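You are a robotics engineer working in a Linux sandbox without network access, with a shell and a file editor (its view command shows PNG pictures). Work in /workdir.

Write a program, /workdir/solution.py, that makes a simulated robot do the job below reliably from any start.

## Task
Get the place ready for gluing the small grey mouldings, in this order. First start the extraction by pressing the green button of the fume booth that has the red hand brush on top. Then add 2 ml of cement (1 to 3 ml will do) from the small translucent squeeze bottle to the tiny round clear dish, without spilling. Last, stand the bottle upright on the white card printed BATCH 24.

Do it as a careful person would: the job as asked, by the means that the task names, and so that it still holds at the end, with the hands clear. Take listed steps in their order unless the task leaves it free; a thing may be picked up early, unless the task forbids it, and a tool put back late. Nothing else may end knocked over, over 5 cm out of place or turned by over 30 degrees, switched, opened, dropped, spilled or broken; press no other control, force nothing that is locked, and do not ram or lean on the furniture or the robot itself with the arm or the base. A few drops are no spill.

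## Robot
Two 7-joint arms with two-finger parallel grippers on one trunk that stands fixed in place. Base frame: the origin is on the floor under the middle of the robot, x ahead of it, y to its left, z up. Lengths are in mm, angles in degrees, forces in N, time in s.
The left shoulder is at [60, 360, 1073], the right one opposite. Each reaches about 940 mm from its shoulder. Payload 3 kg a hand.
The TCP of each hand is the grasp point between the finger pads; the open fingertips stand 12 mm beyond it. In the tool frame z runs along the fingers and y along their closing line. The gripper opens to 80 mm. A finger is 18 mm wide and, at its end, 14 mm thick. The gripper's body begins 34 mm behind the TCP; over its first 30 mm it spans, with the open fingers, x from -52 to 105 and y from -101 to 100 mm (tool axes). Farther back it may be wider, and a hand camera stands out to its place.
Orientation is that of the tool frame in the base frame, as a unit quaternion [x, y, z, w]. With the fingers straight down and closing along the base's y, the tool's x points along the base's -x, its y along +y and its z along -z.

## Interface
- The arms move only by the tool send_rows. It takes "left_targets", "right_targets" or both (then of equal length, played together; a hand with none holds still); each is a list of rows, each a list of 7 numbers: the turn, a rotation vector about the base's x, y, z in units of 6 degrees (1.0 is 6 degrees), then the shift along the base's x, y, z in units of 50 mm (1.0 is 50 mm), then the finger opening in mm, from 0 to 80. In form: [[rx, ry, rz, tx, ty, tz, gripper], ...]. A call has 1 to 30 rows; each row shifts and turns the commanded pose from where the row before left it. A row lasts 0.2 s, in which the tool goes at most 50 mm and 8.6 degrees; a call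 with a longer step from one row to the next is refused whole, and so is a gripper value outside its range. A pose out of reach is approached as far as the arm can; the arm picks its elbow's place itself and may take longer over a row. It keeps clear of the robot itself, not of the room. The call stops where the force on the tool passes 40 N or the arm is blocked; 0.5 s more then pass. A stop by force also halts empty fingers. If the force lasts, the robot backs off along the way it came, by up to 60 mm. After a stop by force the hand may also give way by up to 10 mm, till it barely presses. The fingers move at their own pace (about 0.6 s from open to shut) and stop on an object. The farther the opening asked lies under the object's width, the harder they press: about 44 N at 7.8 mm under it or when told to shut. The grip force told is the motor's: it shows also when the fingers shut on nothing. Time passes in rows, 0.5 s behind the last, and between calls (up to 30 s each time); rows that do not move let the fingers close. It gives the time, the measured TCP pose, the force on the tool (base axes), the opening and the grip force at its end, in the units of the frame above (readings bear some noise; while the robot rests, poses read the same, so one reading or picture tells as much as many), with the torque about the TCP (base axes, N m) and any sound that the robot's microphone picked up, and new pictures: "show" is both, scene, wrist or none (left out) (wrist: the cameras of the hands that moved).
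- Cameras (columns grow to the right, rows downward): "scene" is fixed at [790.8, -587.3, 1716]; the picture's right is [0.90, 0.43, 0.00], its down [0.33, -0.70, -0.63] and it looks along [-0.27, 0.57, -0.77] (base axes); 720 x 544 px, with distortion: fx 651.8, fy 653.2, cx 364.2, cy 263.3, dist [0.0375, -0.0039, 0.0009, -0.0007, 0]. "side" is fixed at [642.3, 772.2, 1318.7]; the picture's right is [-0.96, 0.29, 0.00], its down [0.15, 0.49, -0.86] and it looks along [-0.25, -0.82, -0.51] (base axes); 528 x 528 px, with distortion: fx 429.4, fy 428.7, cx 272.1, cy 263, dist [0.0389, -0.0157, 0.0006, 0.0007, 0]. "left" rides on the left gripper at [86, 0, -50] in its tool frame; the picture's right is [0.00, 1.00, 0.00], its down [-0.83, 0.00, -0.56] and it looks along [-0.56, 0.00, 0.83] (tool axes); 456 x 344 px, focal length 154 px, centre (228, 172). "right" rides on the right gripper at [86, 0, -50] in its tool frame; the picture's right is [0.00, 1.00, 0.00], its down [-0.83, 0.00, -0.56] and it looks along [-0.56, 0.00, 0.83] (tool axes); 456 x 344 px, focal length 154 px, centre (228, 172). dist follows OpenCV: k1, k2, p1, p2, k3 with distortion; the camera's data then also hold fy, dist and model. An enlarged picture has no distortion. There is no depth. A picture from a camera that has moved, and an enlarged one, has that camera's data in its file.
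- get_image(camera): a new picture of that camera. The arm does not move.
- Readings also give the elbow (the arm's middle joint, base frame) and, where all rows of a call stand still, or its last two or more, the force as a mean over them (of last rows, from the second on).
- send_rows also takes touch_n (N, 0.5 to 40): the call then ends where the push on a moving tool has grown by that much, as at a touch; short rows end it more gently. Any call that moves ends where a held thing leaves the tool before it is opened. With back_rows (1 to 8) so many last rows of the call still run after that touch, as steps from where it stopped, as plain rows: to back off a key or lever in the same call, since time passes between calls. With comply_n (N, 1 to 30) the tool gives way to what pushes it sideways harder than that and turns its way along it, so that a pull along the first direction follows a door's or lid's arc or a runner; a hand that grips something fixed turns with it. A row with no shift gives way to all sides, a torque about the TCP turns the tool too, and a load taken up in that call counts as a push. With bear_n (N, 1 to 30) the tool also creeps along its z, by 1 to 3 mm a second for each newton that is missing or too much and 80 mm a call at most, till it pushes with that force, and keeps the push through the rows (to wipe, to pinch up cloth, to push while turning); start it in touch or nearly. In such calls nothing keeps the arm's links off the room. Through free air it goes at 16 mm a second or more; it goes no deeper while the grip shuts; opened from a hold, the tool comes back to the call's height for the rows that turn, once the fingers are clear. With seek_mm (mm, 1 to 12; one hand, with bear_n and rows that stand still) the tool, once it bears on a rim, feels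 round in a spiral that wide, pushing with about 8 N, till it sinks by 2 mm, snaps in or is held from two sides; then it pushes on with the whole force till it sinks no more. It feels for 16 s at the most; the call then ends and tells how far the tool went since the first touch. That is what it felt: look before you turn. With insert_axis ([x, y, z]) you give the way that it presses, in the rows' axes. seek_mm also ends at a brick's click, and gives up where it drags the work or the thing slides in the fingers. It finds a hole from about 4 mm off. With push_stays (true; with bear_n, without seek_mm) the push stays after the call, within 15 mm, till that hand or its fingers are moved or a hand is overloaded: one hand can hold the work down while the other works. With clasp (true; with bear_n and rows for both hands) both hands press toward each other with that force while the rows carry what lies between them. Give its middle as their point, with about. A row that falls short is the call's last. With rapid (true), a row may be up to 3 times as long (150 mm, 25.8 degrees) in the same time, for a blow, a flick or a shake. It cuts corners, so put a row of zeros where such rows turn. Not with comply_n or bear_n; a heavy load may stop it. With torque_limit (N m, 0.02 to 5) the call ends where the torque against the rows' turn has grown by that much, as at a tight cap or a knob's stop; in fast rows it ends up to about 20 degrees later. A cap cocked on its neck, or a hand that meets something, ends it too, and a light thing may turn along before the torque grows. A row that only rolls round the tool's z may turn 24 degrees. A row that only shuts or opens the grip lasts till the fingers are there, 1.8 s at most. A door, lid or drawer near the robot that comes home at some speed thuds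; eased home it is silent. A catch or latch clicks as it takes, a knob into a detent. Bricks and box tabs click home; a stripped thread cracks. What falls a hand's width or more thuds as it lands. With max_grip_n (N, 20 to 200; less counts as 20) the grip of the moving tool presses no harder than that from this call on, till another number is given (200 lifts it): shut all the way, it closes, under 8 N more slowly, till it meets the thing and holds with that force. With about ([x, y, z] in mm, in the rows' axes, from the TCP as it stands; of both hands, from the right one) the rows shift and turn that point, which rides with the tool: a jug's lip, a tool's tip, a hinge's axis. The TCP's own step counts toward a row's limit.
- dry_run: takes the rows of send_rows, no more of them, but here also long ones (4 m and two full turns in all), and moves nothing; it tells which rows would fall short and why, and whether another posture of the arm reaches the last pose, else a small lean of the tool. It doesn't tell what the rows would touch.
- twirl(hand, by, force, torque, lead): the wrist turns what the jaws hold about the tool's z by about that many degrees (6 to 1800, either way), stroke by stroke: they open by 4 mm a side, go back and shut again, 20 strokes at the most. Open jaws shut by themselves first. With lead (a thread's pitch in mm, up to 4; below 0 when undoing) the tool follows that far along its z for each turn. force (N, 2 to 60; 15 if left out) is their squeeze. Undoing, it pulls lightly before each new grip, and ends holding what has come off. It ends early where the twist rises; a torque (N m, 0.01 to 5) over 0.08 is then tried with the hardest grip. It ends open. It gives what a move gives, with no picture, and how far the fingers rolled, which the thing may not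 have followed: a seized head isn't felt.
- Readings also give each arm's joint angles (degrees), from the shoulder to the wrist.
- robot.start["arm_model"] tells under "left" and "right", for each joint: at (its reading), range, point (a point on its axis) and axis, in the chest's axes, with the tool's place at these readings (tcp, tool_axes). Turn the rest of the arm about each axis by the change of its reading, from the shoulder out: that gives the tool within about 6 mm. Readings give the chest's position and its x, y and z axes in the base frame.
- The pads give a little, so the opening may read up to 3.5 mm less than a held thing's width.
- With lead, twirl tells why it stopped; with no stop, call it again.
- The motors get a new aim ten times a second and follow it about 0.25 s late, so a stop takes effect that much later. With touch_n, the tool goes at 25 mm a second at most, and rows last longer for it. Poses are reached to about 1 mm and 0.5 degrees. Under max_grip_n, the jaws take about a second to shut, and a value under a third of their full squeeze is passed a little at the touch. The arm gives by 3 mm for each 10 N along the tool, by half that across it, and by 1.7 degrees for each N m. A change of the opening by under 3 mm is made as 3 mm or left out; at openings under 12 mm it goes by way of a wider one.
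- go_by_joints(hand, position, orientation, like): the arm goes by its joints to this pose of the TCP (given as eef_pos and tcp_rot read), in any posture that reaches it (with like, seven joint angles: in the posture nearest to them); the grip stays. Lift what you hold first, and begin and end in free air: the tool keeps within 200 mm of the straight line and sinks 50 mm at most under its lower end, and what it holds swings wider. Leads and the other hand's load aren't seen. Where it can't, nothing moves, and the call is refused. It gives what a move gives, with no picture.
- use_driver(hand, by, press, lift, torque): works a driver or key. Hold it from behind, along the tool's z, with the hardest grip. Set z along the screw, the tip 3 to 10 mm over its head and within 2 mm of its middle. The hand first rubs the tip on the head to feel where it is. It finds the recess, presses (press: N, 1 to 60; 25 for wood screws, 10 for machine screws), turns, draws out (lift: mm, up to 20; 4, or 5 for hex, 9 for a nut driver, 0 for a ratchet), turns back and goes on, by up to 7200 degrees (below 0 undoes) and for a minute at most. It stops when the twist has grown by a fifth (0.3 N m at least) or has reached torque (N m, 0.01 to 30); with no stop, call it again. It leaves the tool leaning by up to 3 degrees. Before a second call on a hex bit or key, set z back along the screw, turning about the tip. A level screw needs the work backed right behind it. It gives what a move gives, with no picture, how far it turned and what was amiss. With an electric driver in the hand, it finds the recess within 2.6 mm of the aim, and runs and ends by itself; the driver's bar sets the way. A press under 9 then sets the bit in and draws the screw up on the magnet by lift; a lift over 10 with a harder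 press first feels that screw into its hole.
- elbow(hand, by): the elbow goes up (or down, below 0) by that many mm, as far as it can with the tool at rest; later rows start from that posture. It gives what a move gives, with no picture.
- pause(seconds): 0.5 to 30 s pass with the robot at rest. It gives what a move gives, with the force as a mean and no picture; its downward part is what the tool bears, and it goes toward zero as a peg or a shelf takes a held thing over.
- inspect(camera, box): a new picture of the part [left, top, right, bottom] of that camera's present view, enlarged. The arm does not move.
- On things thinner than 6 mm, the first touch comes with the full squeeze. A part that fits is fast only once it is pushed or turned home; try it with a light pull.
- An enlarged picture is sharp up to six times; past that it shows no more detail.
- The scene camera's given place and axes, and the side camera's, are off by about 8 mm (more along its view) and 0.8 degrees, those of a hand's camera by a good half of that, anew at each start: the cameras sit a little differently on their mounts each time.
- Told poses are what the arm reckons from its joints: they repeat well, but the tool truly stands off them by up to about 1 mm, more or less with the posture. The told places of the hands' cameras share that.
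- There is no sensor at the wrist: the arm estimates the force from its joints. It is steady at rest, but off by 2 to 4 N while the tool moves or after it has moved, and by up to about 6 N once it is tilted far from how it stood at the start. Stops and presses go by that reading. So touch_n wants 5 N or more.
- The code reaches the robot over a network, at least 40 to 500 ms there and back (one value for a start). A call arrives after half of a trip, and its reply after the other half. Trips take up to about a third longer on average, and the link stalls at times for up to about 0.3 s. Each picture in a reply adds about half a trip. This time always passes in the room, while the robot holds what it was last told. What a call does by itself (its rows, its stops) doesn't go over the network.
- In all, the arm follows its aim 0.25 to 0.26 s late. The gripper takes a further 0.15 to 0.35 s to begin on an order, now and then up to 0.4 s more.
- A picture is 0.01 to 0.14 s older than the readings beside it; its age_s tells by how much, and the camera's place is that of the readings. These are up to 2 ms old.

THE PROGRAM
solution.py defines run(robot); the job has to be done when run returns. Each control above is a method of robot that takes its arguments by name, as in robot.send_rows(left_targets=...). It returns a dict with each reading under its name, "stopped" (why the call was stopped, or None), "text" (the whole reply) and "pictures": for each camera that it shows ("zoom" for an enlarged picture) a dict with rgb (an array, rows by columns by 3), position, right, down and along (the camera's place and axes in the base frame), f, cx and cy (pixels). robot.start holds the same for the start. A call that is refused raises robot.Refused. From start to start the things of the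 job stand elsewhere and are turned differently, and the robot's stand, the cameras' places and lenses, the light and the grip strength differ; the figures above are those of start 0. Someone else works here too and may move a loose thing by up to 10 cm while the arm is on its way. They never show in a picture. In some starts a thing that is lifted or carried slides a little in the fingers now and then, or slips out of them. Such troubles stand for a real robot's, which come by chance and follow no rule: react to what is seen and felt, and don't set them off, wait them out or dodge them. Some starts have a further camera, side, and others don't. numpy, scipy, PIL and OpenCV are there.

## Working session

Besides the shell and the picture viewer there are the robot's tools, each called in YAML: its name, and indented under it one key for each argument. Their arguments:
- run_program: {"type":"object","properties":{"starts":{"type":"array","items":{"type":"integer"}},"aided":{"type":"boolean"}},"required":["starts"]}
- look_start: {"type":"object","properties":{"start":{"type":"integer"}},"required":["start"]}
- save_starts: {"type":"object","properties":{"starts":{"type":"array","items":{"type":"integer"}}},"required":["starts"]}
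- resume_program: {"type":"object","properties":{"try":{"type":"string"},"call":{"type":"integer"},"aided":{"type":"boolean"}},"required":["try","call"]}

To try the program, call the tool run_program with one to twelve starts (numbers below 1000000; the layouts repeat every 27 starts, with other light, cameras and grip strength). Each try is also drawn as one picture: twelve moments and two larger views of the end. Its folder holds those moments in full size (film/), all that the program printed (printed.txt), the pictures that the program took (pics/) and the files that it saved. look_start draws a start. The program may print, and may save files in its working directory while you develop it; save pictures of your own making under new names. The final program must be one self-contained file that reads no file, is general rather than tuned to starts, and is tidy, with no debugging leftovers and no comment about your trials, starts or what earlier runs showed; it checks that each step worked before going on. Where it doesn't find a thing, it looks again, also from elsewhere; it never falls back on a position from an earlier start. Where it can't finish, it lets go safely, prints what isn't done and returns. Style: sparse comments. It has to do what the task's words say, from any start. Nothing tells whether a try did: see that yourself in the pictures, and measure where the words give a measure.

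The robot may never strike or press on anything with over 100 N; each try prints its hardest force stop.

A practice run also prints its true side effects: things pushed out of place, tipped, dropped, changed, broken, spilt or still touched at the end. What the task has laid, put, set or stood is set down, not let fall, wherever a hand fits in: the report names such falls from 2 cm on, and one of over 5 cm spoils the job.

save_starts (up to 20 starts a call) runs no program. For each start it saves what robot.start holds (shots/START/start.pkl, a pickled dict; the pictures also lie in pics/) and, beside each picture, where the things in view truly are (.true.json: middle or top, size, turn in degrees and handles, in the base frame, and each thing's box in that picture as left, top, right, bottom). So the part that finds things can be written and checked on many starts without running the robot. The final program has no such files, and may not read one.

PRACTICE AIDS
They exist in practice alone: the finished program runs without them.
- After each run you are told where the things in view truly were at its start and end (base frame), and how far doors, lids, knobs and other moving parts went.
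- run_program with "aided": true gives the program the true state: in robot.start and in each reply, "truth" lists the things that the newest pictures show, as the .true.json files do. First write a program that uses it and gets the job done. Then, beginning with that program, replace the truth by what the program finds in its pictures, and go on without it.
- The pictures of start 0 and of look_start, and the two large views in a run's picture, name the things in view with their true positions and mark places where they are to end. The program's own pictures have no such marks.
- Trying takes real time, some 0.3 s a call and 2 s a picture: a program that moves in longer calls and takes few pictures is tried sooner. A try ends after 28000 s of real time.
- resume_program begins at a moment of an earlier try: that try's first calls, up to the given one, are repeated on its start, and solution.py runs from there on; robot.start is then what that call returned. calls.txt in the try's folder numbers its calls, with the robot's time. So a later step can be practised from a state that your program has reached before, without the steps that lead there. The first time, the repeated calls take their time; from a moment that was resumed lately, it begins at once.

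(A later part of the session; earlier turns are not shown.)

View /workdir/view/a.png

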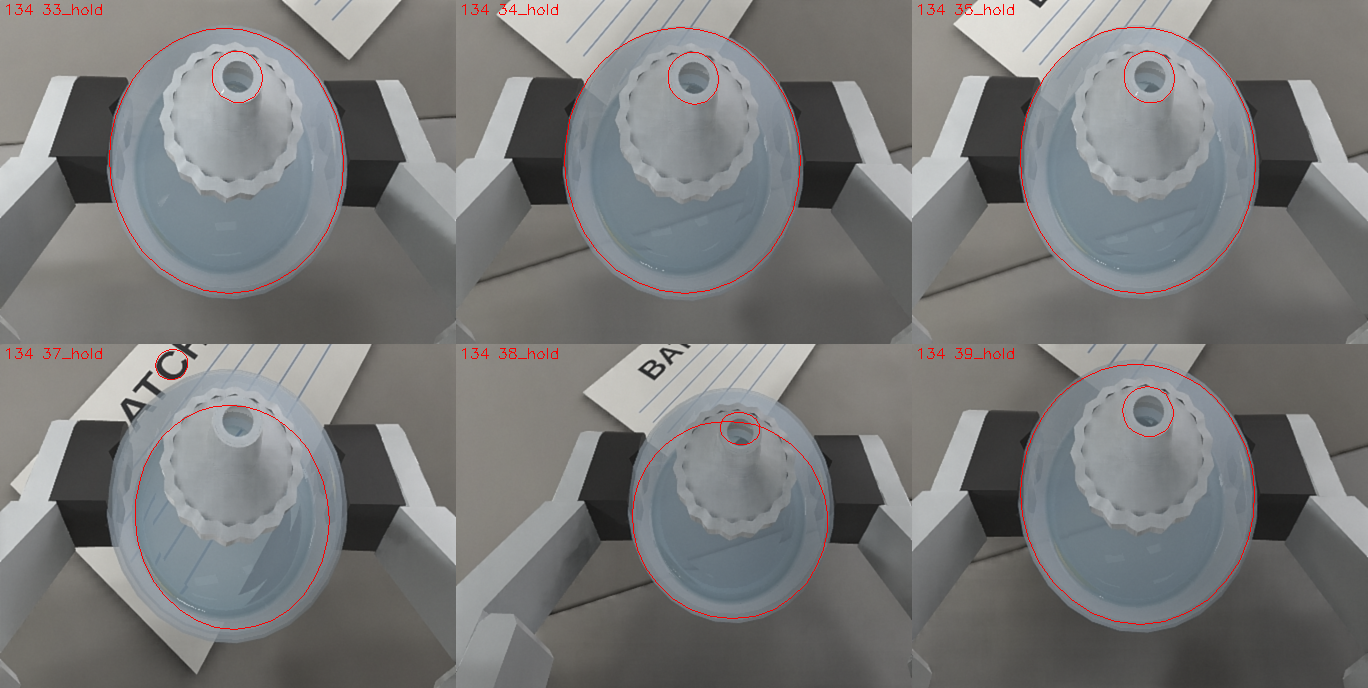

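```bash
cd /workdir && wc -l src/*.py && cat src/a_base.py src/b_motion.py
```

```text
   62 src/a_base.py
  237 src/b_motion.py
  152 src/c_camera.py
  195 src/d_find.py
  547 src/e_job.py
 1193 total
"""Start the booth's extraction, dose cement into the dish, stand the bottle on the card."""
from collections import namedtuple
from functools import partial

import cv2
import numpy as np
from scipy import ndimage, signal
from scipy.spatial.transform import Rotation

# Lengths in mm, angles in degrees. A pose is (x, y, z, heading, pitch): the heading points to the
# hand camera's side, and the pitch swings the fingers from straight down toward the heading.
BENCH = 750.0
UP = np.array([0.0, 0.0, 1.0])
GOOD_MARGIN, LEAST_MARGIN = 20.0, 4.0
OPEN, SHUT = 80.0, 0.0


class Failure(Exception):
    pass


class NoWay(Failure):
    pass


class Slipped(Failure):
    pass


class Slid(Failure):
    pass


def flat(heading):
    a = np.radians(heading)
    return np.stack([np.cos(a), np.sin(a), np.zeros_like(a)], -1)


def bearing(vector):
    return np.degrees(np.arctan2(vector[1], vector[0]))


def wrap(angle, period=360.0):
    return (angle + period / 2) % period - period / 2


def on_bench(point, height=0.0):
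    return np.array([point[0], point[1], BENCH + height])


def attitude(heading, pitch):
    ahead = flat(heading)
    c, s = np.cos(np.radians(pitch))[..., None], np.sin(np.radians(pitch))[..., None]
    return np.stack([c * ahead + s * UP, np.cross(ahead, UP), s * ahead - c * UP], -1)


def pose(point, heading, pitch):
    return np.array([*point, heading, pitch], float)


def gap(a, b):
    return float(np.hypot(a[0] - b[0], a[1] - b[1]))


class Chain:
    """Kinematics of one arm, for many postures at once."""

    def __init__(self, start, side):
        model = start["arm_model"][side]
        chest, axes = np.array(start["chest position"]), np.array(start["chest axes"])
        self.zero = np.array(model["at"])
        self.limits = np.array(model["range"])
        self.points = np.array(model["point"]) @ axes + chest
        self.axes = np.array(model["axis"]) @ axes
        self.tcp = np.array(model["tcp"]) @ axes + chest
        self.tool = Rotation.from_matrix((np.array(model["tool_axes"]) @ axes).T).as_matrix()

    def forward(self, joints):
        turn, shift = np.tile(np.eye(3), (len(joints), 1, 1)), 0.0
        points, axes = [], []
        for point, axis, angle in zip(self.points, self.axes, np.radians(joints - self.zero).T):
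            points.append(turn @ point + shift)
            axes.append(turn @ axis)
            turn = turn @ Rotation.from_rotvec(np.outer(angle, axis)).as_matrix()
            shift = points[-1] - turn @ point
        return turn @ self.tcp + shift, turn @ self.tool, np.stack(points, 1), np.stack(axes, 1)

    def track(self, joints, poses):
        """Least-motion step to the poses; gives the joints, their places and the miss in mm."""
        wanted = attitude(poses[:, 3], poses[:, 4])
        for _ in range(3):
            tcp, tool, points, axes = self.forward(joints)
            twist = Rotation.from_matrix(wanted @ tool.transpose(0, 2, 1)).as_rotvec()
            miss = np.hstack([(poses[:, :3] - tcp) / 300, twist])
            jac = np.concatenate([np.cross(axes, tcp[:, None] - points) / 300, axes], 2)
            push = np.linalg.solve(jac.transpose(0, 2, 1) @ jac + 1e-4 * np.eye(6), miss[..., None])
            joints = joints + np.degrees(jac @ push)[..., 0]
        return joints, points, 300 * np.linalg.norm(miss, axis=1)


class Obstacles:
    """What stands about, as footprints with a top and a bottom height over the bench."""
    CELL, CORNER, SHAPE = 3.0, np.array([-300.0, -1200.0]), (530, 800)

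    def __init__(self):
        self.layers = {}
        self.cells = np.moveaxis(np.indices(self.SHAPE), 0, -1) * self.CELL + self.CORNER

    def put(self, name, mask, top, bottom=-BENCH):
        self.layers.pop(name, None)
        if mask.any():
            self.layers[name] = (ndimage.distance_transform_edt(~mask) * self.CELL, top, bottom)

    def disc(self, centre, radius):
        return np.linalg.norm(self.cells - centre[:2], axis=-1) <= radius

    def index(self, points):
        index = np.rint((points[..., :2] - self.CORNER) / self.CELL).astype(int)
        return tuple(np.moveaxis(np.clip(index, 0, np.array(self.SHAPE) - 1), -1, 0))

    def distance(self, points, names):
        return np.min([self.layers[name][0][self.index(points)] for name in names if name in self.layers], 0)

    def clearance(self, points, radii, skip=()):
        """Least gap to anything; heights are known better than outlines, so they count threefold."""
        i, j = self.index(points)
        height = points[..., 2] - BENCH
        free = 3 * (height - radii)
        for name, (distance, top, bottom) in self.layers.items():
            if name not in skip:
                over = np.maximum(height - top, bottom - height)
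                apart = np.hypot(distance[i, j], np.maximum(over, 0))
                free = np.minimum(free, np.maximum(apart - radii, 3 * (over - radii)))
        return free.min(-1)


# Outline of the hand without its fingers in tool axes, as balls (x, y, z, radius).
HAND = np.array(
    [(x, y, z, 0) for x in (-32, 32) for y in range(-100, 101, 25) for z in (-36, -70, -100)]
    + [(x, y, z, 0) for x, z in ((-52, -43), (-52, -75), (101, -53), (112, -72), (78, -42))
       for y in (-24, -8, 8, 24)]
    + [(-72, y, -110, 0) for y in (-60, -30, 0, 30, 60)]
    + [(0, 0, z, 52) for z in (-140, -180, -215)], float)


class Link:
    """The robot, with its latest readings."""

    def __init__(self, robot):
        self.robot, self.state = robot, dict(robot.start)

    def call(self, control, **arguments):
        try:
            reply = getattr(self.robot, control)(**arguments)
        except self.robot.Refused as refusal:
            raise Failure(f"the robot refused a call ({refusal})") from None
        self.state.update(reply)
        return reply


class Arm:
    def __init__(self, link, side, obstacles):
        self.link, self.side, self.obstacles = link, side, obstacles
        self.chain = Chain(link.robot.start, side)
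        self.shoulder = self.chain.points[0]
        self.opening, self.hold = OPEN, None
        self.camera = Camera(self)

    def read(self, name):
        return np.array(self.link.state[f"{self.side}_{name}"], float)

    @property
    def tool(self):
        return Rotation.from_quat(self.read("tcp_rot")).as_matrix()

    @property
    def pose(self):
        x, y, z = self.tool.T
        return pose(self.read("eef_pos"), bearing([-y[1], y[0]]), np.degrees(np.arctan2(x[2], -z[2])))

    def outline(self, opening):
        fingers = [(x, side * (opening / 2 + y), z, 0) for x in (-10, 10) for side in (-1, 1) for y in (-6, 16) for z in (12, -15)]
        return np.vstack([HAND, fingers, *([self.hold.balls()] if self.hold else [])])

    def clearance(self, balls, poses, skip):
        points = poses[:, None, :3] + balls[:, :3] @ attitude(poses[:, 3], poses[:, 4]).transpose(0, 2, 1)
        return self.obstacles.clearance(points, balls[:, 3], skip)

    def rate(self, balls, routes, skip, skip_from):
        """Worst margin on each route: degrees to a joint's limit, or mm to an obstacle."""
        joints = np.tile(self.read("joint angles"), (len(routes), 1))
        worst = np.full(len(routes), GOOD_MARGIN)
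        along = np.linspace(0, 1, 5)[:, None]
        low, high = self.chain.limits.T
        at = np.tile(self.pose, (len(routes), 1))
        for leg, goal in enumerate(routes.transpose(1, 0, 2)):
            ignored = skip if leg >= skip_from else ()
            steps = int(np.max(np.abs(goal - at) / [15, 15, 15, 6, 6])) + 1
            for share in np.arange(1, steps + 1) / steps:
                live = worst > 0
                if not live.any():
                    return worst
                now = (at + share * (goal - at))[live]
                moved, points, miss = self.chain.track(joints[live], now)
                forearm = points[:, None, 4] * (1 - along) + points[:, None, 3] * along
                worst[live] = np.min([
                    worst[live], 30 - 10 * miss, 40 - np.abs(moved - joints[live]).max(1),
                    np.minimum(moved - low, high - moved).min(1),
                    self.clearance(balls, now, ignored), self.obstacles.clearance(forearm, 72.0, ignored)], 0)
                joints[live] = moved
            at = goal
        return worst

    def choose(self, plans, bonus=0.0, leads=None, skip=(), opening=OPEN):
        """The best of the plans (lists of poses) as (its index, the way there, its poses)."""
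        here, balls, routes, indices = self.pose, self.outline(opening), [], []
        for index, plan in enumerate(np.array(plans, float)):
            if self.clearance(balls, plan, skip).min() <= LEAST_MARGIN:
                continue
            for turns in (-720, -360, 0, 360, 720):
                turned = plan + [0, 0, 0, turns, 0]
                if abs(turned[0, 3] - here[3]) <= 270:
                    for lead in (leads or self.free_leads)(here, turned[0]):
                        routes.append([*lead, *turned])
                        indices.append(index)
        if not routes:
            raise NoWay("there is no room for the hand")
        routes, count = np.array(routes), len(lead)
        margins = self.rate(balls, routes, skip, count + 1)
        steps = np.abs(np.diff(routes, axis=1, prepend=np.tile(here, (len(routes), 1, 1))))
        effort = (steps / [150, 150, 150, 60, 60]).sum((1, 2))
        merit = margins - 0.6 * effort + np.broadcast_to(bonus, len(plans))[indices]
        best = np.argmax(np.where(margins > LEAST_MARGIN, merit, -np.inf))
        if margins[best] <= LEAST_MARGIN:
            raise NoWay("no safe way for the arm was found")
        return indices[best], routes[best, :count + 1], routes[best, count + 1:]

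    def free_leads(self, start, goal):
        """Ways through free air: straight, over the top, or by way of an easy posture."""
        def raised(p, z, pitch):
            return pose([p[0], p[1], max(p[2], z)], p[3], pitch)
        middle = (start + goal) / 2
        easy = pose(on_bench(self.shoulder, 330) + 420 * flat(bearing(middle[:3] - self.shoulder)), middle[3], 0)
        return [[start, start, goal],
                [raised(start, BENCH + 200, start[4]), raised(middle, BENCH + 200, middle[4]),
                 raised(goal, BENCH + 200, goal[4])],
                [raised(start, BENCH + 200, start[4]), raised(middle, BENCH + 280, 0),
                 raised(goal, BENCH + 200, goal[4])],
                [raised(start, BENCH + 200, start[4]), easy, raised(goal, BENCH + 200, goal[4])]]

    def reach(self, poses, **options):
        """Go to the best one of the poses, and give its index."""
        index, way, _ = self.choose([[p] for p in poses], **options)
        self.go(way)
        return index

    def send(self, rows, **options):
        rows = np.c_[rows, np.full(len(rows), self.opening)]
        reply = self.link.call("send_rows", **{f"{self.side}_targets": rows.tolist()}, **options)
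        if "left the tool" in (reply["stopped"] or ""):
            raise Slipped("the bottle slipped out of the fingers")
        if reply["stopped"] and "touch_n" not in options:
            raise Failure(f"the arm was stopped ({reply['stopped']})")
        return reply

    def follow(self, path, **options):
        """Pass through the poses, one a row."""
        tools = np.concatenate([self.tool[None], attitude(path[:, 3], path[:, 4])])
        turns = Rotation.from_matrix(tools[1:] @ tools[:-1].transpose(0, 2, 1)).as_rotvec(degrees=True)
        shifts = np.diff(path[:, :3], axis=0, prepend=self.read("eef_pos")[None])
        reply = self.send(np.hstack([turns / 6, shifts / 50]), **options)
        twist = np.degrees(Rotation.from_matrix(self.tool @ tools[-1].T).magnitude())
        if not reply["stopped"] and (np.linalg.norm(self.read("eef_pos") - path[-1, :3]) > 7 or twist > 3):
            raise Failure("the arm fell short of its aim")
        return reply

    def path(self, route, step, turn):
        """Poses from here along the route, so many mm and degrees apart at most."""
        at, path = self.pose, []
        route = np.array(route, float)
        route[:, 3] -= 360 * round((route[0, 3] - at[3]) / 360)
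        for goal in route:
            count = int(np.ceil(max(np.linalg.norm((goal - at)[:3]) / step, np.hypot(*(goal - at)[3:]) / turn) - 0.01))
            path += [at + (goal - at) * k / count for k in range(1, count + 1)]
            at = goal
        return np.array(path or [at])

    def go(self, route, step=40.0, turn=7.0, **options):
        path = self.path(route, step, turn)
        for part in np.array_split(path, -(-len(path) // 30)):
            reply = self.follow(part, **options)
            if reply["stopped"]:
                break
        return reply

    def fingers(self, opening, rows=4, **options):
        self.opening = opening
        self.send(np.zeros((rows, 6)), **options)
        return float(self.read("grip_force"))
```

```bash
cd /workdir && cat src/c_camera.py
```

```text
class View:
    """A hand camera's picture, with the camera's corrected place and axes."""

    def __init__(self, rgb, f, centre, position, axes):
        self.rgb, self.f, self.centre, self.position, self.axes = rgb, f, centre, position, axes
        self.hide_hand = True

    def reframed(self, origin, frame, hide_hand=True):
        """The same view in a world where the frame stands on the bench."""
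        view = View(self.rgb, self.f, self.centre, (self.position - origin) @ frame + BENCH * UP, self.axes @ frame)
        view.hide_hand = hide_hand
        return view

    def project(self, points):
        local = (points - self.position) @ self.axes.T
        return self.centre + self.f * local[..., :2] / np.maximum(local[..., 2:], 1e-3)

    def ray(self, pixels):
        local = (np.asarray(pixels, float) - self.centre) / self.f
        ray = local @ self.axes[:2] + self.axes[2]
        return ray / np.linalg.norm(ray, axis=-1, keepdims=True)

    def hit(self, pixels, z):
        ray = self.ray(pixels)
        return self.position + ray * (z - self.position[2]) / ray[..., 2:]

    def sample(self, points):
        """The colours at a grid of points, and which of them are in view and clear of the hand."""
        pixels = self.project(points).astype(np.float32)
        inside = np.all((pixels > 0) & (pixels < np.array(self.rgb.shape[1::-1]) - 1), -1)
        spacings = np.linalg.norm(np.diff(pixels, axis=1), axis=-1)[inside[:, 1:]]
        blur = np.clip(0.45 * np.median(spacings), 0.3, 6) if spacings.size else 1.0
        smooth = cv2.GaussianBlur(self.rgb.astype(np.float32), None, blur)
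        colours = cv2.remap(smooth, pixels[..., 0], pixels[..., 1], cv2.INTER_LINEAR, borderMode=cv2.BORDER_REPLICATE)
        across, down = np.moveaxis((pixels - self.centre) / self.f, -1, 0)
        hand = (down > 0.25) & ((np.abs(across) > 0.28) | (down > 0.85))
        return colours, inside & ~(hand & self.hide_hand)


def slopes(colours):
    """The colours' relative change along the grid's two axes, as one complex number a channel."""
    image = np.log(colours + 10)
    first, second = (ndimage.gaussian_filter(image, (1, 1, 0), order) for order in ((1, 0, 0), (0, 1, 0)))
    return first + 1j * second


def peak(scores):
    """The highest score and its place in the grid, between the cells."""
    cell = np.unravel_index(np.argmax(scores), scores.shape)
    place = np.array(cell, float)
    for axis, line in enumerate((scores[:, cell[1]], scores[cell[0]])):
        if 0 < cell[axis] < len(line) - 1:
            before, top, after = line[cell[axis] - 1:cell[axis] + 2]
            place[axis] += 0.5 * (before - after) / min(before - 2 * top + after, -1e-9)
    return scores[cell], place


# An open finger's pad as the camera sees it: mm across and down from the TCP, square to the sight.
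PAD = np.array([(39.6, -12.8), (50.5, -12.9), (54.7, 0.7), (45.9, 8.6), (38.2, 8.6), (36.9, 3.1),
                (37.8, 1.4), (36.0, -0.8), (35.7, -4.6), (36.7, -8.5), (38.7, -9.8), (38.4, -11.2)])


def mount_shift(view, tcp, tool):
    """How far the camera sits off its told place, in tool axes, by the open pads; None if unsure."""
    step, told = 0.25, view.position
    plane = np.array([tool[:, 1], np.cross(tcp - told, tool[:, 1]) / np.linalg.norm(tcp - told)])
    middle = PAD.mean(0)
    shape = cv2.fillPoly(np.zeros((121, 121), np.uint8), [np.int32(16 * ((PAD - middle) / step + 60))], 255, cv2.LINE_AA, 4)
    outline = slopes(300.0 - shape.T[..., None])[..., 0]
    outline /= np.abs(outline).sum()
    offsets = (np.moveaxis(np.indices((241, 241)), 0, -1) - 120) * step
    for _ in range(4):
        seen, scores = [], []
        for side in ([-1, 1], [1, 1]):
            edges = slopes(view.sample(tcp + (middle + offsets) * side @ plane)[0]).mean(-1)
            edges /= np.abs(edges) + 0.02
            score, cell = peak(signal.correlate(edges, outline, "same", "fft").real)
            seen.append((middle + (cell - 120) * step) * side)
            scores.append(score)
        scale = (seen[1][0] - seen[0][0]) / (2 * middle[0])
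        view.position = tcp + middle[1] * plane[1] - (tcp + np.mean(seen, 0) @ plane - view.position) / scale
    shift = (view.position - told) @ tool
    sure = min(scores) > 0.3 and abs(seen[0][1] - seen[1][1]) < 2.5 and np.linalg.norm(shift) < 25
    return shift if sure else None


class Camera:
    def __init__(self, arm):
        self.arm = arm
        self.whole = arm.link.robot.start["pictures"][arm.side]
        self.offset = (self.whole["position"] - arm.read("eef_pos")) @ arm.tool
        self.axes = np.array([self.whole[k] for k in ("right", "down", "along")]) @ arm.tool

    def view(self, picture):
        tool, centre = self.arm.tool, np.array([picture["cx"], picture["cy"]]) - 0.5
        return View(picture["rgb"], picture["f"], centre, self.arm.read("eef_pos") + tool @ self.offset, self.axes @ tool.T)

    def calibrate(self):
        """Correct the camera's place on the hand, if the open pads stand out from what is behind them."""
        tcp, tool = self.arm.read("eef_pos"), self.arm.tool
        shift = mount_shift(self.look([tcp - 75 * tool[:, 1], tcp + 75 * tool[:, 1]]), tcp, tool)
        if shift is not None:
            self.offset = self.offset + shift
        return shift is not None

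    def enlarge(self, box):
        box = [int(round(v)) for v in box]
        return self.view(self.arm.link.call("inspect", camera=self.arm.side, box=box)["pictures"]["zoom"])

    def look(self, points=None):
        """A picture: the whole view, or the part round the points, enlarged."""
        side = self.arm.side
        if points is None:
            return self.view(self.arm.link.call("get_image", camera=side)["pictures"][side])
        size = np.array(self.whole["rgb"].shape[1::-1])
        pixels = np.clip(self.view(self.whole).project(np.asarray(points)), 0, size)
        low, high = pixels.min(0), pixels.max(0)
        half = size / 2 * np.clip(np.max((high - low) / size), 1 / 6, 1)
        middle = np.clip((low + high) / 2, half, size - half)
        return self.enlarge([*(middle - half), *(middle + half)])

    def panorama(self):
        """The view ahead of the fingers, put together from four threefold enlargements."""
        whole = self.view(self.whole)
        width, height = np.array(whole.rgb.shape[1::-1]) / 3
        size = int(6 * width - 24), int(6 * height - 24)
        f, centre = 3 * whole.f, 3 * (whole.centre - [width / 2 + 4, 1])
        canvas = np.zeros((*size[::-1], 3), np.float32)
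        for top in (0, height - 4):
            for left in (width / 2 + 2, 3 * width / 2 - 2):
                tile = self.enlarge([left, top, left + width, top + height])
                warp = np.c_[np.eye(2) * f / tile.f, centre - tile.centre * f / tile.f]
                part = cv2.warpAffine(tile.rgb + np.float32(1), warp, size, flags=cv2.INTER_CUBIC)
                filled = ndimage.binary_erosion(part.any(2), iterations=4, border_value=1)
                shared = filled & canvas.any(2)
                gain = np.median(canvas[shared] / np.maximum(part[shared], 1), 0) if shared.any() else 1.0
                canvas[filled] = part[filled] * gain
        canvas *= 150 / np.median(canvas)
        return View(np.clip(canvas, 0, 255).astype(np.uint8), f, centre, whole.position, whole.axes)

    def stance(self, target, distance, heading, pitch, lean=17.0):
        """The pose that has the target that far from the camera, so many degrees off the tool's z."""
        sight = attitude(heading, pitch - lean)[:, 2]
        return pose(target - distance * sight - attitude(heading, pitch) @ self.offset, heading, pitch)


def around(centre, reach, low=0.0, high=0.0):
    """Points that bound an upright cylinder on the bench."""
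    ring = on_bench(centre) + reach * flat(np.arange(0.0, 360.0, 30.0))
    return np.vstack([ring + low * UP, ring + high * UP])
```

```bash
cd /workdir && cat src/d_find.py
```

```text
# The booth, measured from its green button's face: ahead into the booth, to the left, over the bench.
BOOTH_FRONT, BOOTH_TOP, BOOTH_LINTEL = 8.0, 315.0, 240.0
BOOTH_SPAN, BOOTH_MOUTH = (-52.0, 665.0), (62.0, 636.0)
BENCH_MIDDLE = (-300.0, 450.0)
STATIONS = (((-390, 540), (-220, 370)), ((-250, 620), (-400, 330)), ((-170, 500), (-420, 720), (-300, 200)))
BUTTON_HEIGHT, BUTTON_RADIUS, BUTTON_DEPTH, STOP_ABOVE = 148.0, 14.0, 7.0, 87.0

# Round things as (height, radius) circles.
BOTTLE_RADIUS, BOTTLE_BORE, BOTTLE_SHOULDER, BOTTLE_TIP = 21.0, 20.1, 48.0, 83.0
BOTTLE_RINGS = ((1.5, BOTTLE_RADIUS), (BOTTLE_SHOULDER, BOTTLE_RADIUS), (68.5, 9.8), (BOTTLE_TIP, 2.75))
NOZZLE_RADII = (1.6, 2.6)
DISH_RADIUS, DISH_BORE, DISH_TOP = 17.0, 15.2, 7.0
DISH_RINGS = ((DISH_TOP, DISH_RADIUS), (4.0, DISH_BORE))
CARD_SIZE, CARD_TOP = np.array([127.0, 76.0]), 2.0


def tints(colours):
    """Masks of the strongly red, green, blue and yellow parts."""
    hue, strength, value = np.moveaxis(cv2.cvtColor(colours.astype(np.float32), cv2.COLOR_RGB2HSV), -1, 0)
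    ranges = {"red": (0, 20, 0.5), "green": (150, 26, 0.45), "blue": (218, 20, 0.55), "yellow": (54, 14, 0.55)}
    return {name: (np.abs(wrap(hue - middle)) < width) & (strength > least) & (value > 30)
            for name, (middle, width, least) in ranges.items()}


def blobs(mask):
    _, _, stats, centres = cv2.connectedComponentsWithStats(mask.astype(np.uint8))
    return list(zip(centres[1:], stats[1:, cv2.CC_STAT_AREA]))


def hulls(mask, least):
    """The convex hulls of the mask's parts that have at least so many cells."""
    filled = np.zeros(mask.shape, np.uint8)
    for outline in cv2.findContours(mask.astype(np.uint8), cv2.RETR_EXTERNAL, cv2.CHAIN_APPROX_NONE)[0]:
        if cv2.contourArea(outline) >= least:
            cv2.fillConvexPoly(filled, cv2.convexHull(outline), 1)
    return filled > 0


def find_buttons(view):
    """The green buttons that have a red one above them."""
    masks, found = tints(view.rgb), []
    for pixel, area in blobs(masks["green"]):
        point = view.hit(pixel, BENCH + BUTTON_HEIGHT)
        depth = (point - view.position) @ view.axes[2]
        if depth < 50 or not 0.3 < area * (depth / view.f / BUTTON_RADIUS) ** 2 / np.pi < 2.5:
            continue
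        above = view.project(point + STOP_ABOVE * UP)
        if any(np.linalg.norm(red - above) < 25 * view.f / depth and 0.4 < size / area < 8
               for red, size in blobs(masks["red"])):
            found.append(point)
    return found


def room_heading(view, near):
    """Of the four ways in which the furniture's level edges run, the one nearest a heading."""
    grey = cv2.cvtColor(view.rgb, cv2.COLOR_RGB2GRAY)
    ends = view.ray(cv2.createLineSegmentDetector().detect(grey)[0].reshape(-1, 2, 2))
    normals = np.cross(ends[:, 0], ends[:, 1])
    headings = near + np.arange(-45, 45, 0.1)
    off = wrap(headings[:, None] - bearing(normals.T), 90)
    return headings[np.argmax(np.exp(-0.5 * off ** 2) @ (normals[:, :2] ** 2).sum(1))]


def level_grid(centre, reach, step, height=0.0):
    count = int(reach / step)
    offsets = (np.moveaxis(np.indices((2 * count + 1, 2 * count + 1)), 0, -1) - count) * step
    return on_bench(centre, height) + np.pad(offsets, ((0, 0), (0, 0), (0, 1)))


def mouldings(colours, seen, step):
    """Where the mouldings, which are greener than the bench, hide what is behind them."""
    green = np.log(colours[..., 1] + 10) - np.log(colours[..., 0] + 10)
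    light = colours.mean(-1)
    bench = np.median(green[seen & (light >= np.median(light[seen]))])
    return ndimage.binary_dilation(ndimage.gaussian_filter(green - bench, 0.5 / step) > 0.15, iterations=max(1, round(1 / step)))


def ring_scores(view, points, radius, in_heap):
    """For each point of a level grid, how well edges follow a circle round it (1 at best)."""
    step = np.linalg.norm(points[0, 1] - points[0, 0])
    colours, seen = view.sample(points)
    if not seen.any():
        return np.zeros(seen.shape)
    bare = ~mouldings(colours, seen, step) if in_heap else np.ones_like(seen)
    edges = (slopes(colours) ** 2).sum(-1)
    size = np.abs(edges) + 1e-12
    weight = seen * bare * size / (size + 6 * np.percentile(size[seen], 30))
    span = int(radius / step) + 4
    x, y = np.indices((2 * span + 1, 2 * span + 1)) - span
    band = np.exp(-0.5 * ((np.hypot(x, y) - radius / step) / 0.8) ** 2)
    band /= band.sum()
    radial = np.exp(-2j * np.arctan2(y, x))
    scores = np.mean([signal.fftconvolve(weight * (edges / size) ** n, band * radial ** n, "same").real
                      for n in range(1, 7 if in_heap else 4)], 0)
    return scores / np.maximum(1 - signal.fftconvolve(1.0 - bare, band, "same"), 0.45)


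def round_scores(rings, view, centre, reach, step, in_heap=False):
    return np.mean([ring_scores(view, level_grid(centre, reach, step, height), radius, in_heap) for height, radius in rings], 0)


def outline_scores(edges, corners, step):
    """For each cell, how well edges face into an outline round it: (best score, its turn)."""
    span = int(np.linalg.norm(corners, axis=1).max() / step) + 5
    best, turns = np.full(edges.shape, -1.0), np.zeros(edges.shape)
    for turn in np.arange(0.0, 180.0, 2.5):
        turned = corners @ np.array([flat(turn), flat(turn + 90)])[:, :2]
        shape = cv2.fillPoly(np.zeros((2 * span + 1,) * 2, np.uint8), [np.int32(16 * (turned / step + span))], 255, cv2.LINE_AA, 4)
        outline = slopes(shape.T[..., None] + 1e3)[..., 0]
        scores = signal.correlate(edges, outline / np.abs(outline).sum(), "same", "fft").real
        turns[scores > best] = turn
        best = np.maximum(best, scores)
    return best, turns


def card_scores(view, centre, reach, step):
    """How well a bright rectangle of the card's size, with dark print on it, lies round each point."""
    colours, seen = view.sample(level_grid(centre, reach, step, CARD_TOP))
    edges = slopes(colours).mean(-1)
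    corners = CARD_SIZE / 2 * np.array([(1, 1), (-1, 1), (-1, -1), (1, -1)])
    scores, _ = outline_scores(seen * edges / (np.abs(edges) + 0.02), corners, step)
    grey = colours.mean(-1)
    ink = grey < 0.75 * ndimage.grey_closing(grey, int(9 / step) + 1)
    return scores * (ndimage.uniform_filter(1.0 * ink, int(CARD_SIZE[1] / step)) > 0.005)


def best_place(scorer, view, centre, reach, step):
    score, cell = peak(scorer(view, centre, reach, step))
    return score, level_grid(centre, reach, step)[0, 0] + [*(cell * step), 0]


def find_held(view):
    """The nozzle's tip and the shoulder's middle of a bottle seen from its tip; None if there is none."""
    def circles(height, radii, centre, reach, step):
        score, place = best_place(partial(round_scores, [(height, r) for r in radii]), view, centre, reach, step)
        return score, place + height * UP

    def nozzle(near, rises, reach, step):
        return max((circles(near[2] - BENCH + rise, NOZZLE_RADII, near, reach, step) for rise in rises), key=lambda f: f[0])

    expected = on_bench([0, 0], BOTTLE_TIP)
    guesses = expected, nozzle(expected, np.arange(-15, 10, 4), 20, 0.2)[1]
    score, tip = max((nozzle(guess, np.arange(-3.5, 4, 0.5), 6, 0.08) for guess in guesses), key=lambda f: f[0])
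    roundness, shoulder = circles(tip[2] - BENCH - BOTTLE_TIP + BOTTLE_SHOULDER, [BOTTLE_BORE], tip, 38, 0.3)
    return (tip, shoulder) if min(score, roundness) > 0.22 and score + roundness > 0.7 else None


def wall_steps(view, centre, radius, heading, heights):
    """How steeply the red rises with the height on a round wall, about a heading."""
    wall = centre + radius * flat(heading + np.arange(-55, 55, 1.5))
    red = np.log(view.sample(wall + heights[:, None, None] * UP)[0] + 10) @ [1.0, -0.35, -0.35]
    return np.median(ndimage.gaussian_filter(red, (5, 2), (1, 0)), 1)


def fill_level(view, bottle):
    """The cement's height in the bottle, from its surface's near and far edge; None if it isn't clear."""
    _, bottle = best_place(partial(round_scores, [(BOTTLE_TIP, r) for r in NOZZLE_RADII]), view, bottle, 6, 0.08)
    heights, away = np.arange(8.0, 38.0, 0.1), bearing(bottle - view.position)
    edges = np.array([wall_steps(view, bottle, BOTTLE_BORE, away, heights),
                      -wall_steps(view, bottle, BOTTLE_BORE, away + 180, heights)])
    both = ndimage.gaussian_filter1d(np.maximum(edges, 0), 6).prod(0)
    edges *= np.abs(heights - heights[np.argmax(both)]) < 1.4
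    return heights[edges.argmax(1)].mean() if edges.max(1).min() > 0.0008 else None


def dish_level(view, dish):
    """The bluish cement's height on the dish's far wall; None if it isn't clear."""
    grid = level_grid(dish, 24, 0.5, 5.0)
    colours, seen = view.sample(grid)
    bare, radii = ~mouldings(colours, seen, 0.5), np.linalg.norm((grid - dish)[..., :2], axis=-1)
    blue = np.log(colours[..., 2] + 10) - np.log(colours[..., 0] + 10)
    inside, outside = (blue[bare & (np.abs(radii - DISH_RADIUS - off) < 2)] for off in (-4.5, 4.5))
    tint = np.median(inside) - np.median(outside) if inside.size and outside.size else 0.0
    heights = np.arange(2.0, 10.0, 0.1)
    steps = wall_steps(view, dish, DISH_BORE, bearing(dish - view.position), heights)
    clear = tint > 0.08 and steps.max() > 0.003 and bare[radii < DISH_RADIUS].mean() > 0.93
    return heights[np.argmax(steps)] if clear else None


def clutter(view, points):
    """Where small dark things lie on the bench, among a level grid of points."""
    colours, seen = view.sample(points)
    red = colours[..., 0].astype(np.uint8)
    dark = (red < 0.76 * cv2.medianBlur(red, 61)) | tints(colours)["red"]
    return ndimage.binary_opening(dark & seen, np.ones((2, 2)))


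# How to score a thing; its radius and height; the grid's step from afar and from near; the least
# score from near; how many places are worth a look.
Kind = namedtuple("Kind", "scorer radius top coarse fine least guesses")
KINDS = {"bottle": Kind(partial(round_scores, BOTTLE_RINGS), BOTTLE_RADIUS, BOTTLE_TIP, 1.0, 0.4, 0.22, 3),
         "card": Kind(card_scores, 74.0, CARD_TOP, 2.0, 1.0, 0.45, 2),
         "dish": Kind(partial(round_scores, DISH_RINGS, in_heap=True), DISH_RADIUS, DISH_TOP, 1.0, 0.3, 0.26, 12)}
```

```bash
cd /workdir && sed -n 1,290p src/e_job.py
```

```text
GRIPS = ((66.0, 38.0), (63.0, 41.0))  # the hand's pitch, and the TCP's height on the bottle
CARRY, FIRM = 20.0, 20.0  # the foot's height on the way; the grip's force
LOOK_TILT, DRY_TILT, POUR_SHORT = 38.0, 80.0, 11.0
# At this fill the cement covers the nozzle from this tilt on; each further degree frees so much of it.
USUAL_FILL, USUAL_COVER, ML_PER_DEGREE = 24.3, 98.7, 2.15
ML_PER_NEWTON, DISH_ML_PER_MM, BOTTLE_ML_PER_MM = 0.12, 0.62, 1.27
DOSE, ENOUGH, LEAST_DOSE = 2.0, 1.5, 1.25
HEADINGS = np.arange(0.0, 360.0, 15.0)
STANCES = [(heading, tilt) for heading in HEADINGS for tilt in (0, 5, 10, 20)]
STANCE_BONUS = [-1.5 * tilt for _, tilt in STANCES]


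class Hold:
    """How the bottle sits in the hand: the pitch at which it is upright, and its foot in tool axes."""

    def __init__(self, pitch, foot, bias=None, readings=()):
        self.pitch, self.foot, self.bias, self.readings = pitch, foot, bias, readings
        self.axes = attitude(0.0, pitch)
        self.tip = foot + BOTTLE_TIP * self.axes[2]

    def pose(self, point, heading, tilt=0.0, along=0.0):
        """The hand's pose that has the bottle's axis, so far above its foot, at the point."""
        pitch = self.pitch - tilt
        return pose(point - attitude(heading, pitch) @ (self.foot + along * self.axes[2]), heading, pitch)

    def place(self, arm):
        return arm.read("eef_pos") + arm.tool @ self.foot

    def balls(self):
        ring = flat(np.arange(0.0, 360.0, 45.0))
        points = np.vstack([radius * ring + height * UP for height, radius in BOTTLE_RINGS])
        return np.c_[self.foot + points @ self.axes, np.zeros(len(points))]

    def measured(self, arm):
        """The hold as the camera shows it now; None if it shows no bottle."""
        tcp, tool = arm.read("eef_pos"), arm.tool
        view = arm.camera.look(tcp + 1.2 * self.balls()[:, :3] @ tool.T)
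        found = find_held(view.reframed(self.place(arm), tool @ self.axes.T, hide_hand=False))
        if found is None:
            return None
        tip, shoulder = (self.foot + (point - BENCH * UP) @ self.axes for point in found)
        seen = np.degrees(np.arctan2(tip[0] - shoulder[0], shoulder[2] - tip[2]))
        sight = (tip - arm.camera.offset) / np.linalg.norm(tip - arm.camera.offset)
        # The standing bottle shows the camera's bias; its readings count only once the tip has jumped.
        bias, readings = self.bias, self.readings
        if bias is None:
            bias = seen - self.pitch
        elif abs(np.cross(tip - self.tip, sight)[1]) > 0.45:
            readings = (seen - bias,)
        elif readings:
            readings += (seen - bias,)
        pitch = np.median(readings or self.pitch)
        return Hold(pitch, tip - BOTTLE_TIP * attitude(0.0, pitch)[2], bias, readings)

    def shift_to(self, other):
        return max(np.linalg.norm(other.foot - self.foot), np.linalg.norm(other.tip - self.tip))


class Pump:
    """Easing the grip lets air into the bottle, and shutting it drives cement out by the force's rise."""
    HIGHEST_EASED, RISE = 14.5, 6.0  # the gripper ignores a smaller stroke; a larger one overshoots the dish

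    def __init__(self, arm):
        self.arm, self.stiffness = arm, 5.5
        self.width, self.firm = float(arm.read("opening")), float(arm.read("grip_force"))

    def ease(self):
        wanted = min(self.firm - self.RISE, self.HIGHEST_EASED - 1.5)
        for tolerance in (1.9, 1.9, 2.2, 2.6, 3.0, 3.5):
            eased = self.arm.fingers(self.width - wanted / self.stiffness, 5)
            if abs(eased - wanted) < tolerance and eased < self.HIGHEST_EASED:
                return eased
            self.stiffness *= np.clip(eased / wanted, 0.6, 1.5) ** 0.75
            self.firm = self.arm.fingers(SHUT, 6)
        raise Slid("the grip could not be eased")


def grasp_route(point, heading, pitch, height):
    grip = point + height * UP
    return [pose(grip - back * flat(heading) + up * UP, heading, pitch) for back, up in ((100, 40), (36, 22), (0, 0))]


def over_dish(hold, dish, heading, lift, tilt):
    """The nozzle over the dish; the farther the bottle is tilted, the closer it comes to the bench."""
    c, s = np.cos(np.radians(tilt)), np.sin(np.radians(tilt))
    height = max(r * s + (BOTTLE_TIP - h) * c for h, r in BOTTLE_RINGS) + 3.5 + 0.3 * max(USUAL_COVER - tilt, 0) + lift
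    return hold.pose(dish - POUR_SHORT * flat(heading) + height * UP, heading, tilt, BOTTLE_TIP)


def pour_route(hold, dish, come, heading, lift, tilts=()):
    """From upright before the dish, by a half tilt for a last look, to the nozzle over it."""
    return [hold.pose(dish - 85 * flat(come) + CARRY * UP, come),
            hold.pose(dish - 45 * flat(come) + 99 * UP, come, LOOK_TILT, BOTTLE_TIP),
            *(over_dish(hold, dish, heading, lift, tilt) for tilt in (LOOK_TILT, 55, 70, DRY_TILT, *tilts))]


def set_route(hold, point, heading, tilt):
    """From before the point to just over it; a bottle that leans a little rights itself."""
    foot = point + BOTTLE_RADIUS * np.sin(np.radians(tilt)) * UP
    return [hold.pose(foot - back * flat(heading) + up * UP, heading, tilt) for back, up in ((80, CARRY), (0, CARRY), (0, 5))]


def carry_leads(start, goal):
    """Ways with the bottle low over the bench: straight, swerving, or a little higher."""
    middle = (start + goal) / 2
    shifts = [np.zeros(3), 25 * UP] + [size * flat(a) for a in (0.0, 90.0, 180.0, 270.0) for size in (70, 150)]
    return [[middle + [*shift, 0, 0], goal] for shift in shifts]


class Job:
    def __init__(self, robot):
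        self.link, self.obstacles = Link(robot), Obstacles()
        self.arms = [Arm(self.link, side, self.obstacles) for side in ("right", "left")]
        cells, shoulder = self.obstacles.cells, self.arms[1].shoulder
        self.obstacles.put("robot", (cells[..., 0] < shoulder[0] + 100) & (np.abs(cells[..., 1]) < shoulder[1] + 100), 390)
        self.obstacles.put("unseen", np.ones(Obstacles.SHAPE, bool), 90)
        self.arm, self.places = self.arms[0], {}
        self.button = self.facing = self.pump = self.taken = self.view = None
        self.fill = self.cover = self.tilt = None
        self.given, self.pumped, self.gauged = 0.0, 0.0, True

    def rest(self, arm, turn=0.0, pitch=0.0):
        arm.reach([pose([400, np.copysign(470, arm.shoulder[1]), BENCH + 460], 180 + turn, pitch)])

    # The extraction

    def start_extraction(self):
        for arm in self.arms:
            self.calibrate(arm)
        self.find_booth()
        self.press_button()

    def calibrate(self, arm):
        for turn, pitch in ((0, -35), (30, -35), (-30, -25), (0, 0)):
            self.rest(arm, turn, pitch)
            if arm.camera.calibrate():
                return
        print(f"The {arm.side} hand's camera is used at its told place.")

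    def booth_point(self, ahead, left, height=0.0):
        return on_bench(self.button + ahead * flat(self.facing) + left * flat(self.facing + 90), height)

    def booth_cells(self):
        return [(self.obstacles.cells - self.button[:2]) @ flat(self.facing + a)[:2] for a in (0, 90)]

    def map_booth(self):
        ahead, left = self.booth_cells()
        plan = (ahead > BOOTH_FRONT) & (left > BOOTH_SPAN[0]) & (left < BOOTH_SPAN[1])
        mouth = (ahead < 150) & (left > BOOTH_MOUTH[0]) & (left < BOOTH_MOUTH[1])
        self.obstacles.put("booth", plan & ~mouth, BOOTH_TOP)
        self.obstacles.put("lintel", plan, BOOTH_TOP, BOOTH_LINTEL)
        self.obstacles.put("sill", plan, 24)

    def find_booth(self):
        right, left = self.arms
        for arm, turn in ((right, 0), (right, -55), (right, -25), (left, 0), (left, 55), (right, 30), (right, -85)):
            self.rest(arm, turn, -35)
            view = arm.camera.look()
            for self.button in find_buttons(view):
                self.facing = room_heading(view, bearing(self.button))
                if self.sight_button(arm, 60) and self.brush_on_top(arm):
                    return self.map_booth()
        raise Failure("no booth with a green button and a red brush on top was found")

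    def sight_button(self, arm, reach):
        view = arm.camera.look([self.button + (STOP_ABOVE + reach) * UP, self.button - reach * UP])
        for point in find_buttons(view):
            if gap(point, self.button) < 2 * reach:
                self.button = point - BUTTON_DEPTH * flat(self.facing)
                return True
        return False

    def brush_on_top(self, arm):
        step = 2.0
        top = level_grid(self.booth_point(340, np.mean(BOOTH_SPAN)), 300, step, BOOTH_TOP + 50)
        colours, _ = arm.camera.look(top[::50, ::50].reshape(-1, 3)).sample(top)
        return tints(colours)["red"].sum() * step ** 2 > 1500

    def press_button(self):
        self.arm = arm = min(self.arms, key=lambda a: gap(a.shoulder, self.button))
        inward, fingertip = flat(self.facing), np.array([6.0, 0.0, 12.0])

        def stroke(heading, pitch):
            touch = self.button - attitude(heading, pitch) @ fingertip
            return [pose(touch + shift, heading, pitch) for shift in (30 * UP - 95 * inward, -22 * inward, 4 * inward)]

        arm.fingers(SHUT)
        for force in (12, 16, 20):
            options = [(turn, pitch) for turn in (0, -10, 10, -20, 20) for pitch in (75, 69)]
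            bonus = [-abs(turn) / 5 - (75 - pitch) / 3 for turn, pitch in options]
            _, way, _ = arm.choose([stroke(self.facing + turn, pitch) for turn, pitch in options], bonus, skip=("booth", "lintel"))
            arm.go(way)
            if not self.sight_button(arm, 40):
                self.find_booth()
                continue
            self.map_booth()
            back, near, home = stroke(*way[-1, 3:])
            arm.go([near], step=25)
            reply = arm.go([home + [*(12 * inward), 0, 0]], step=2, touch_n=force)
            arm.go([near, back], step=25)
            if "click" in str(reply.get("heard")):
                arm.opening = OPEN
                return self.rest(arm)
        raise Failure("the green button did not click")

    # Finding the things on the bench

    def survey(self, stations):
        """Views down on the bench from places before the booth, given as (ahead, left)."""
        arm, views = self.arm, []
        options = [(turn, pitch) for turn in (0, -20, 20, -50, 50) for pitch in (17, 5)]
        for station in stations:
            target = self.booth_point(*station)
            try:
                arm.reach([arm.camera.stance(target, 450, self.facing + 180 + turn, pitch) for turn, pitch in options],
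                          bonus=[-abs(turn) / 5 - (17 - pitch) / 3 for turn, pitch in options])
            except NoWay:
                continue
            views.append(arm.camera.panorama())
        return views

    def map_bench(self, views):
        def level(height):
            return np.dstack([self.obstacles.cells, np.full(Obstacles.SHAPE, BENCH + height)])

        ahead, left = self.booth_cells()
        known = (ahead > -80) & (left > BOOTH_MOUTH[0]) & (left < BOOTH_MOUTH[1])
        for name, tint, top in (("tray", "yellow", 28), ("bin", "blue", 85)):
            samples = [view.sample(level(top)) for view in views]
            self.obstacles.put(name, hulls(np.any([tints(c)[tint] & seen for c, seen in samples], 0), 60), top)
        known |= np.any([seen for _, seen in samples], 0)
        self.obstacles.put("unseen", ~ndimage.binary_dilation(known, iterations=8), 90)
        self.obstacles.put("clutter", np.any([clutter(view, level(6)) for view in views], 0), 12)

    def guesses(self, name, views):
        """The likeliest places for the thing in the views, the best first."""
        kind, middle, reach = KINDS[name], self.booth_point(*BENCH_MIDDLE), 420
        grid = level_grid(middle, reach, kind.coarse)
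        scores = np.array([kind.scorer(view, middle, reach, kind.coarse) for view in views])
        scores = (scores.max(0) + scores.sum(0) / np.maximum(sum(view.sample(grid)[1] for view in views), 1)) / 2
        scores[self.obstacles.distance(grid, ("tray", "bin", "sill", "bottle")) == 0] = 0
        for _ in range(kind.guesses):
            guess = grid[np.unravel_index(np.argmax(scores), scores.shape)]
            scores[np.linalg.norm(grid - guess, axis=-1) < kind.radius + 10] = 0
            yield guess

    def search(self, name, views=None):
        """Find the thing anywhere on the bench: from high up, then close over each likely place."""
        arm, kind = self.arm, KINDS[name]
        self.forget(name)
        options = [(heading, pitch) for heading in HEADINGS[::2] for pitch in (30, 12)]
        for stations in STATIONS:
            views = views or self.survey(stations)
            for guess in self.guesses(name, views) if views else ():
                try:
                    arm.reach([arm.camera.stance(guess, 200 + kind.top, *option) for option in options])
                except NoWay:
                    continue
                if self.sight(name, guess):
                    return
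            views = None
        raise Failure(f"the {name} was not found")

    def sight(self, name, near):
        """Look for the thing near a point, from where the hand is, and note its place."""
        kind = KINDS[name]
        on_card = name == "bottle" and gap(near, self.places.get("card", (np.inf, 0))) < CARD_SIZE[1] / 2 + 15
        base = CARD_TOP * on_card
        view = self.arm.camera.look(around(near, kind.radius + 18, base, base + kind.top))
        self.view = view.reframed(on_bench([0, 0], base), np.eye(3))
        score, place = best_place(kind.scorer, self.view, near, kind.radius + 45, kind.fine)
        if score > kind.least:
            self.places[name] = place + base * UP
            self.obstacles.layers.pop("lost " + name, None)
            self.obstacles.put(name, self.obstacles.disc(place, kind.radius + 2) & (name != "card"), kind.top + 1)
        return score > kind.least

    def forget(self, name):
        """Rise clear of whatever stands on the bench, as the thing may be anywhere."""
        here = self.arm.pose
        self.obstacles.layers.pop(name, None)
        if here[2] < BENCH + 150:
            goals = [pose(on_bench(here, 150) - back * flat(self.facing), *here[3:]) for back in (0, 50, 100)]
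            self.arm.reach(goals, bonus=[0, -5, -10], leads=lambda start, goal: [[(start + goal) / 2]])
        self.obstacles.put("lost " + name, np.ones(Obstacles.SHAPE, bool), KINDS[name].top + 3)

    def still_there(self, name, tolerance):
        """Whether the thing is seen where it was; if not, its new place is found."""
```

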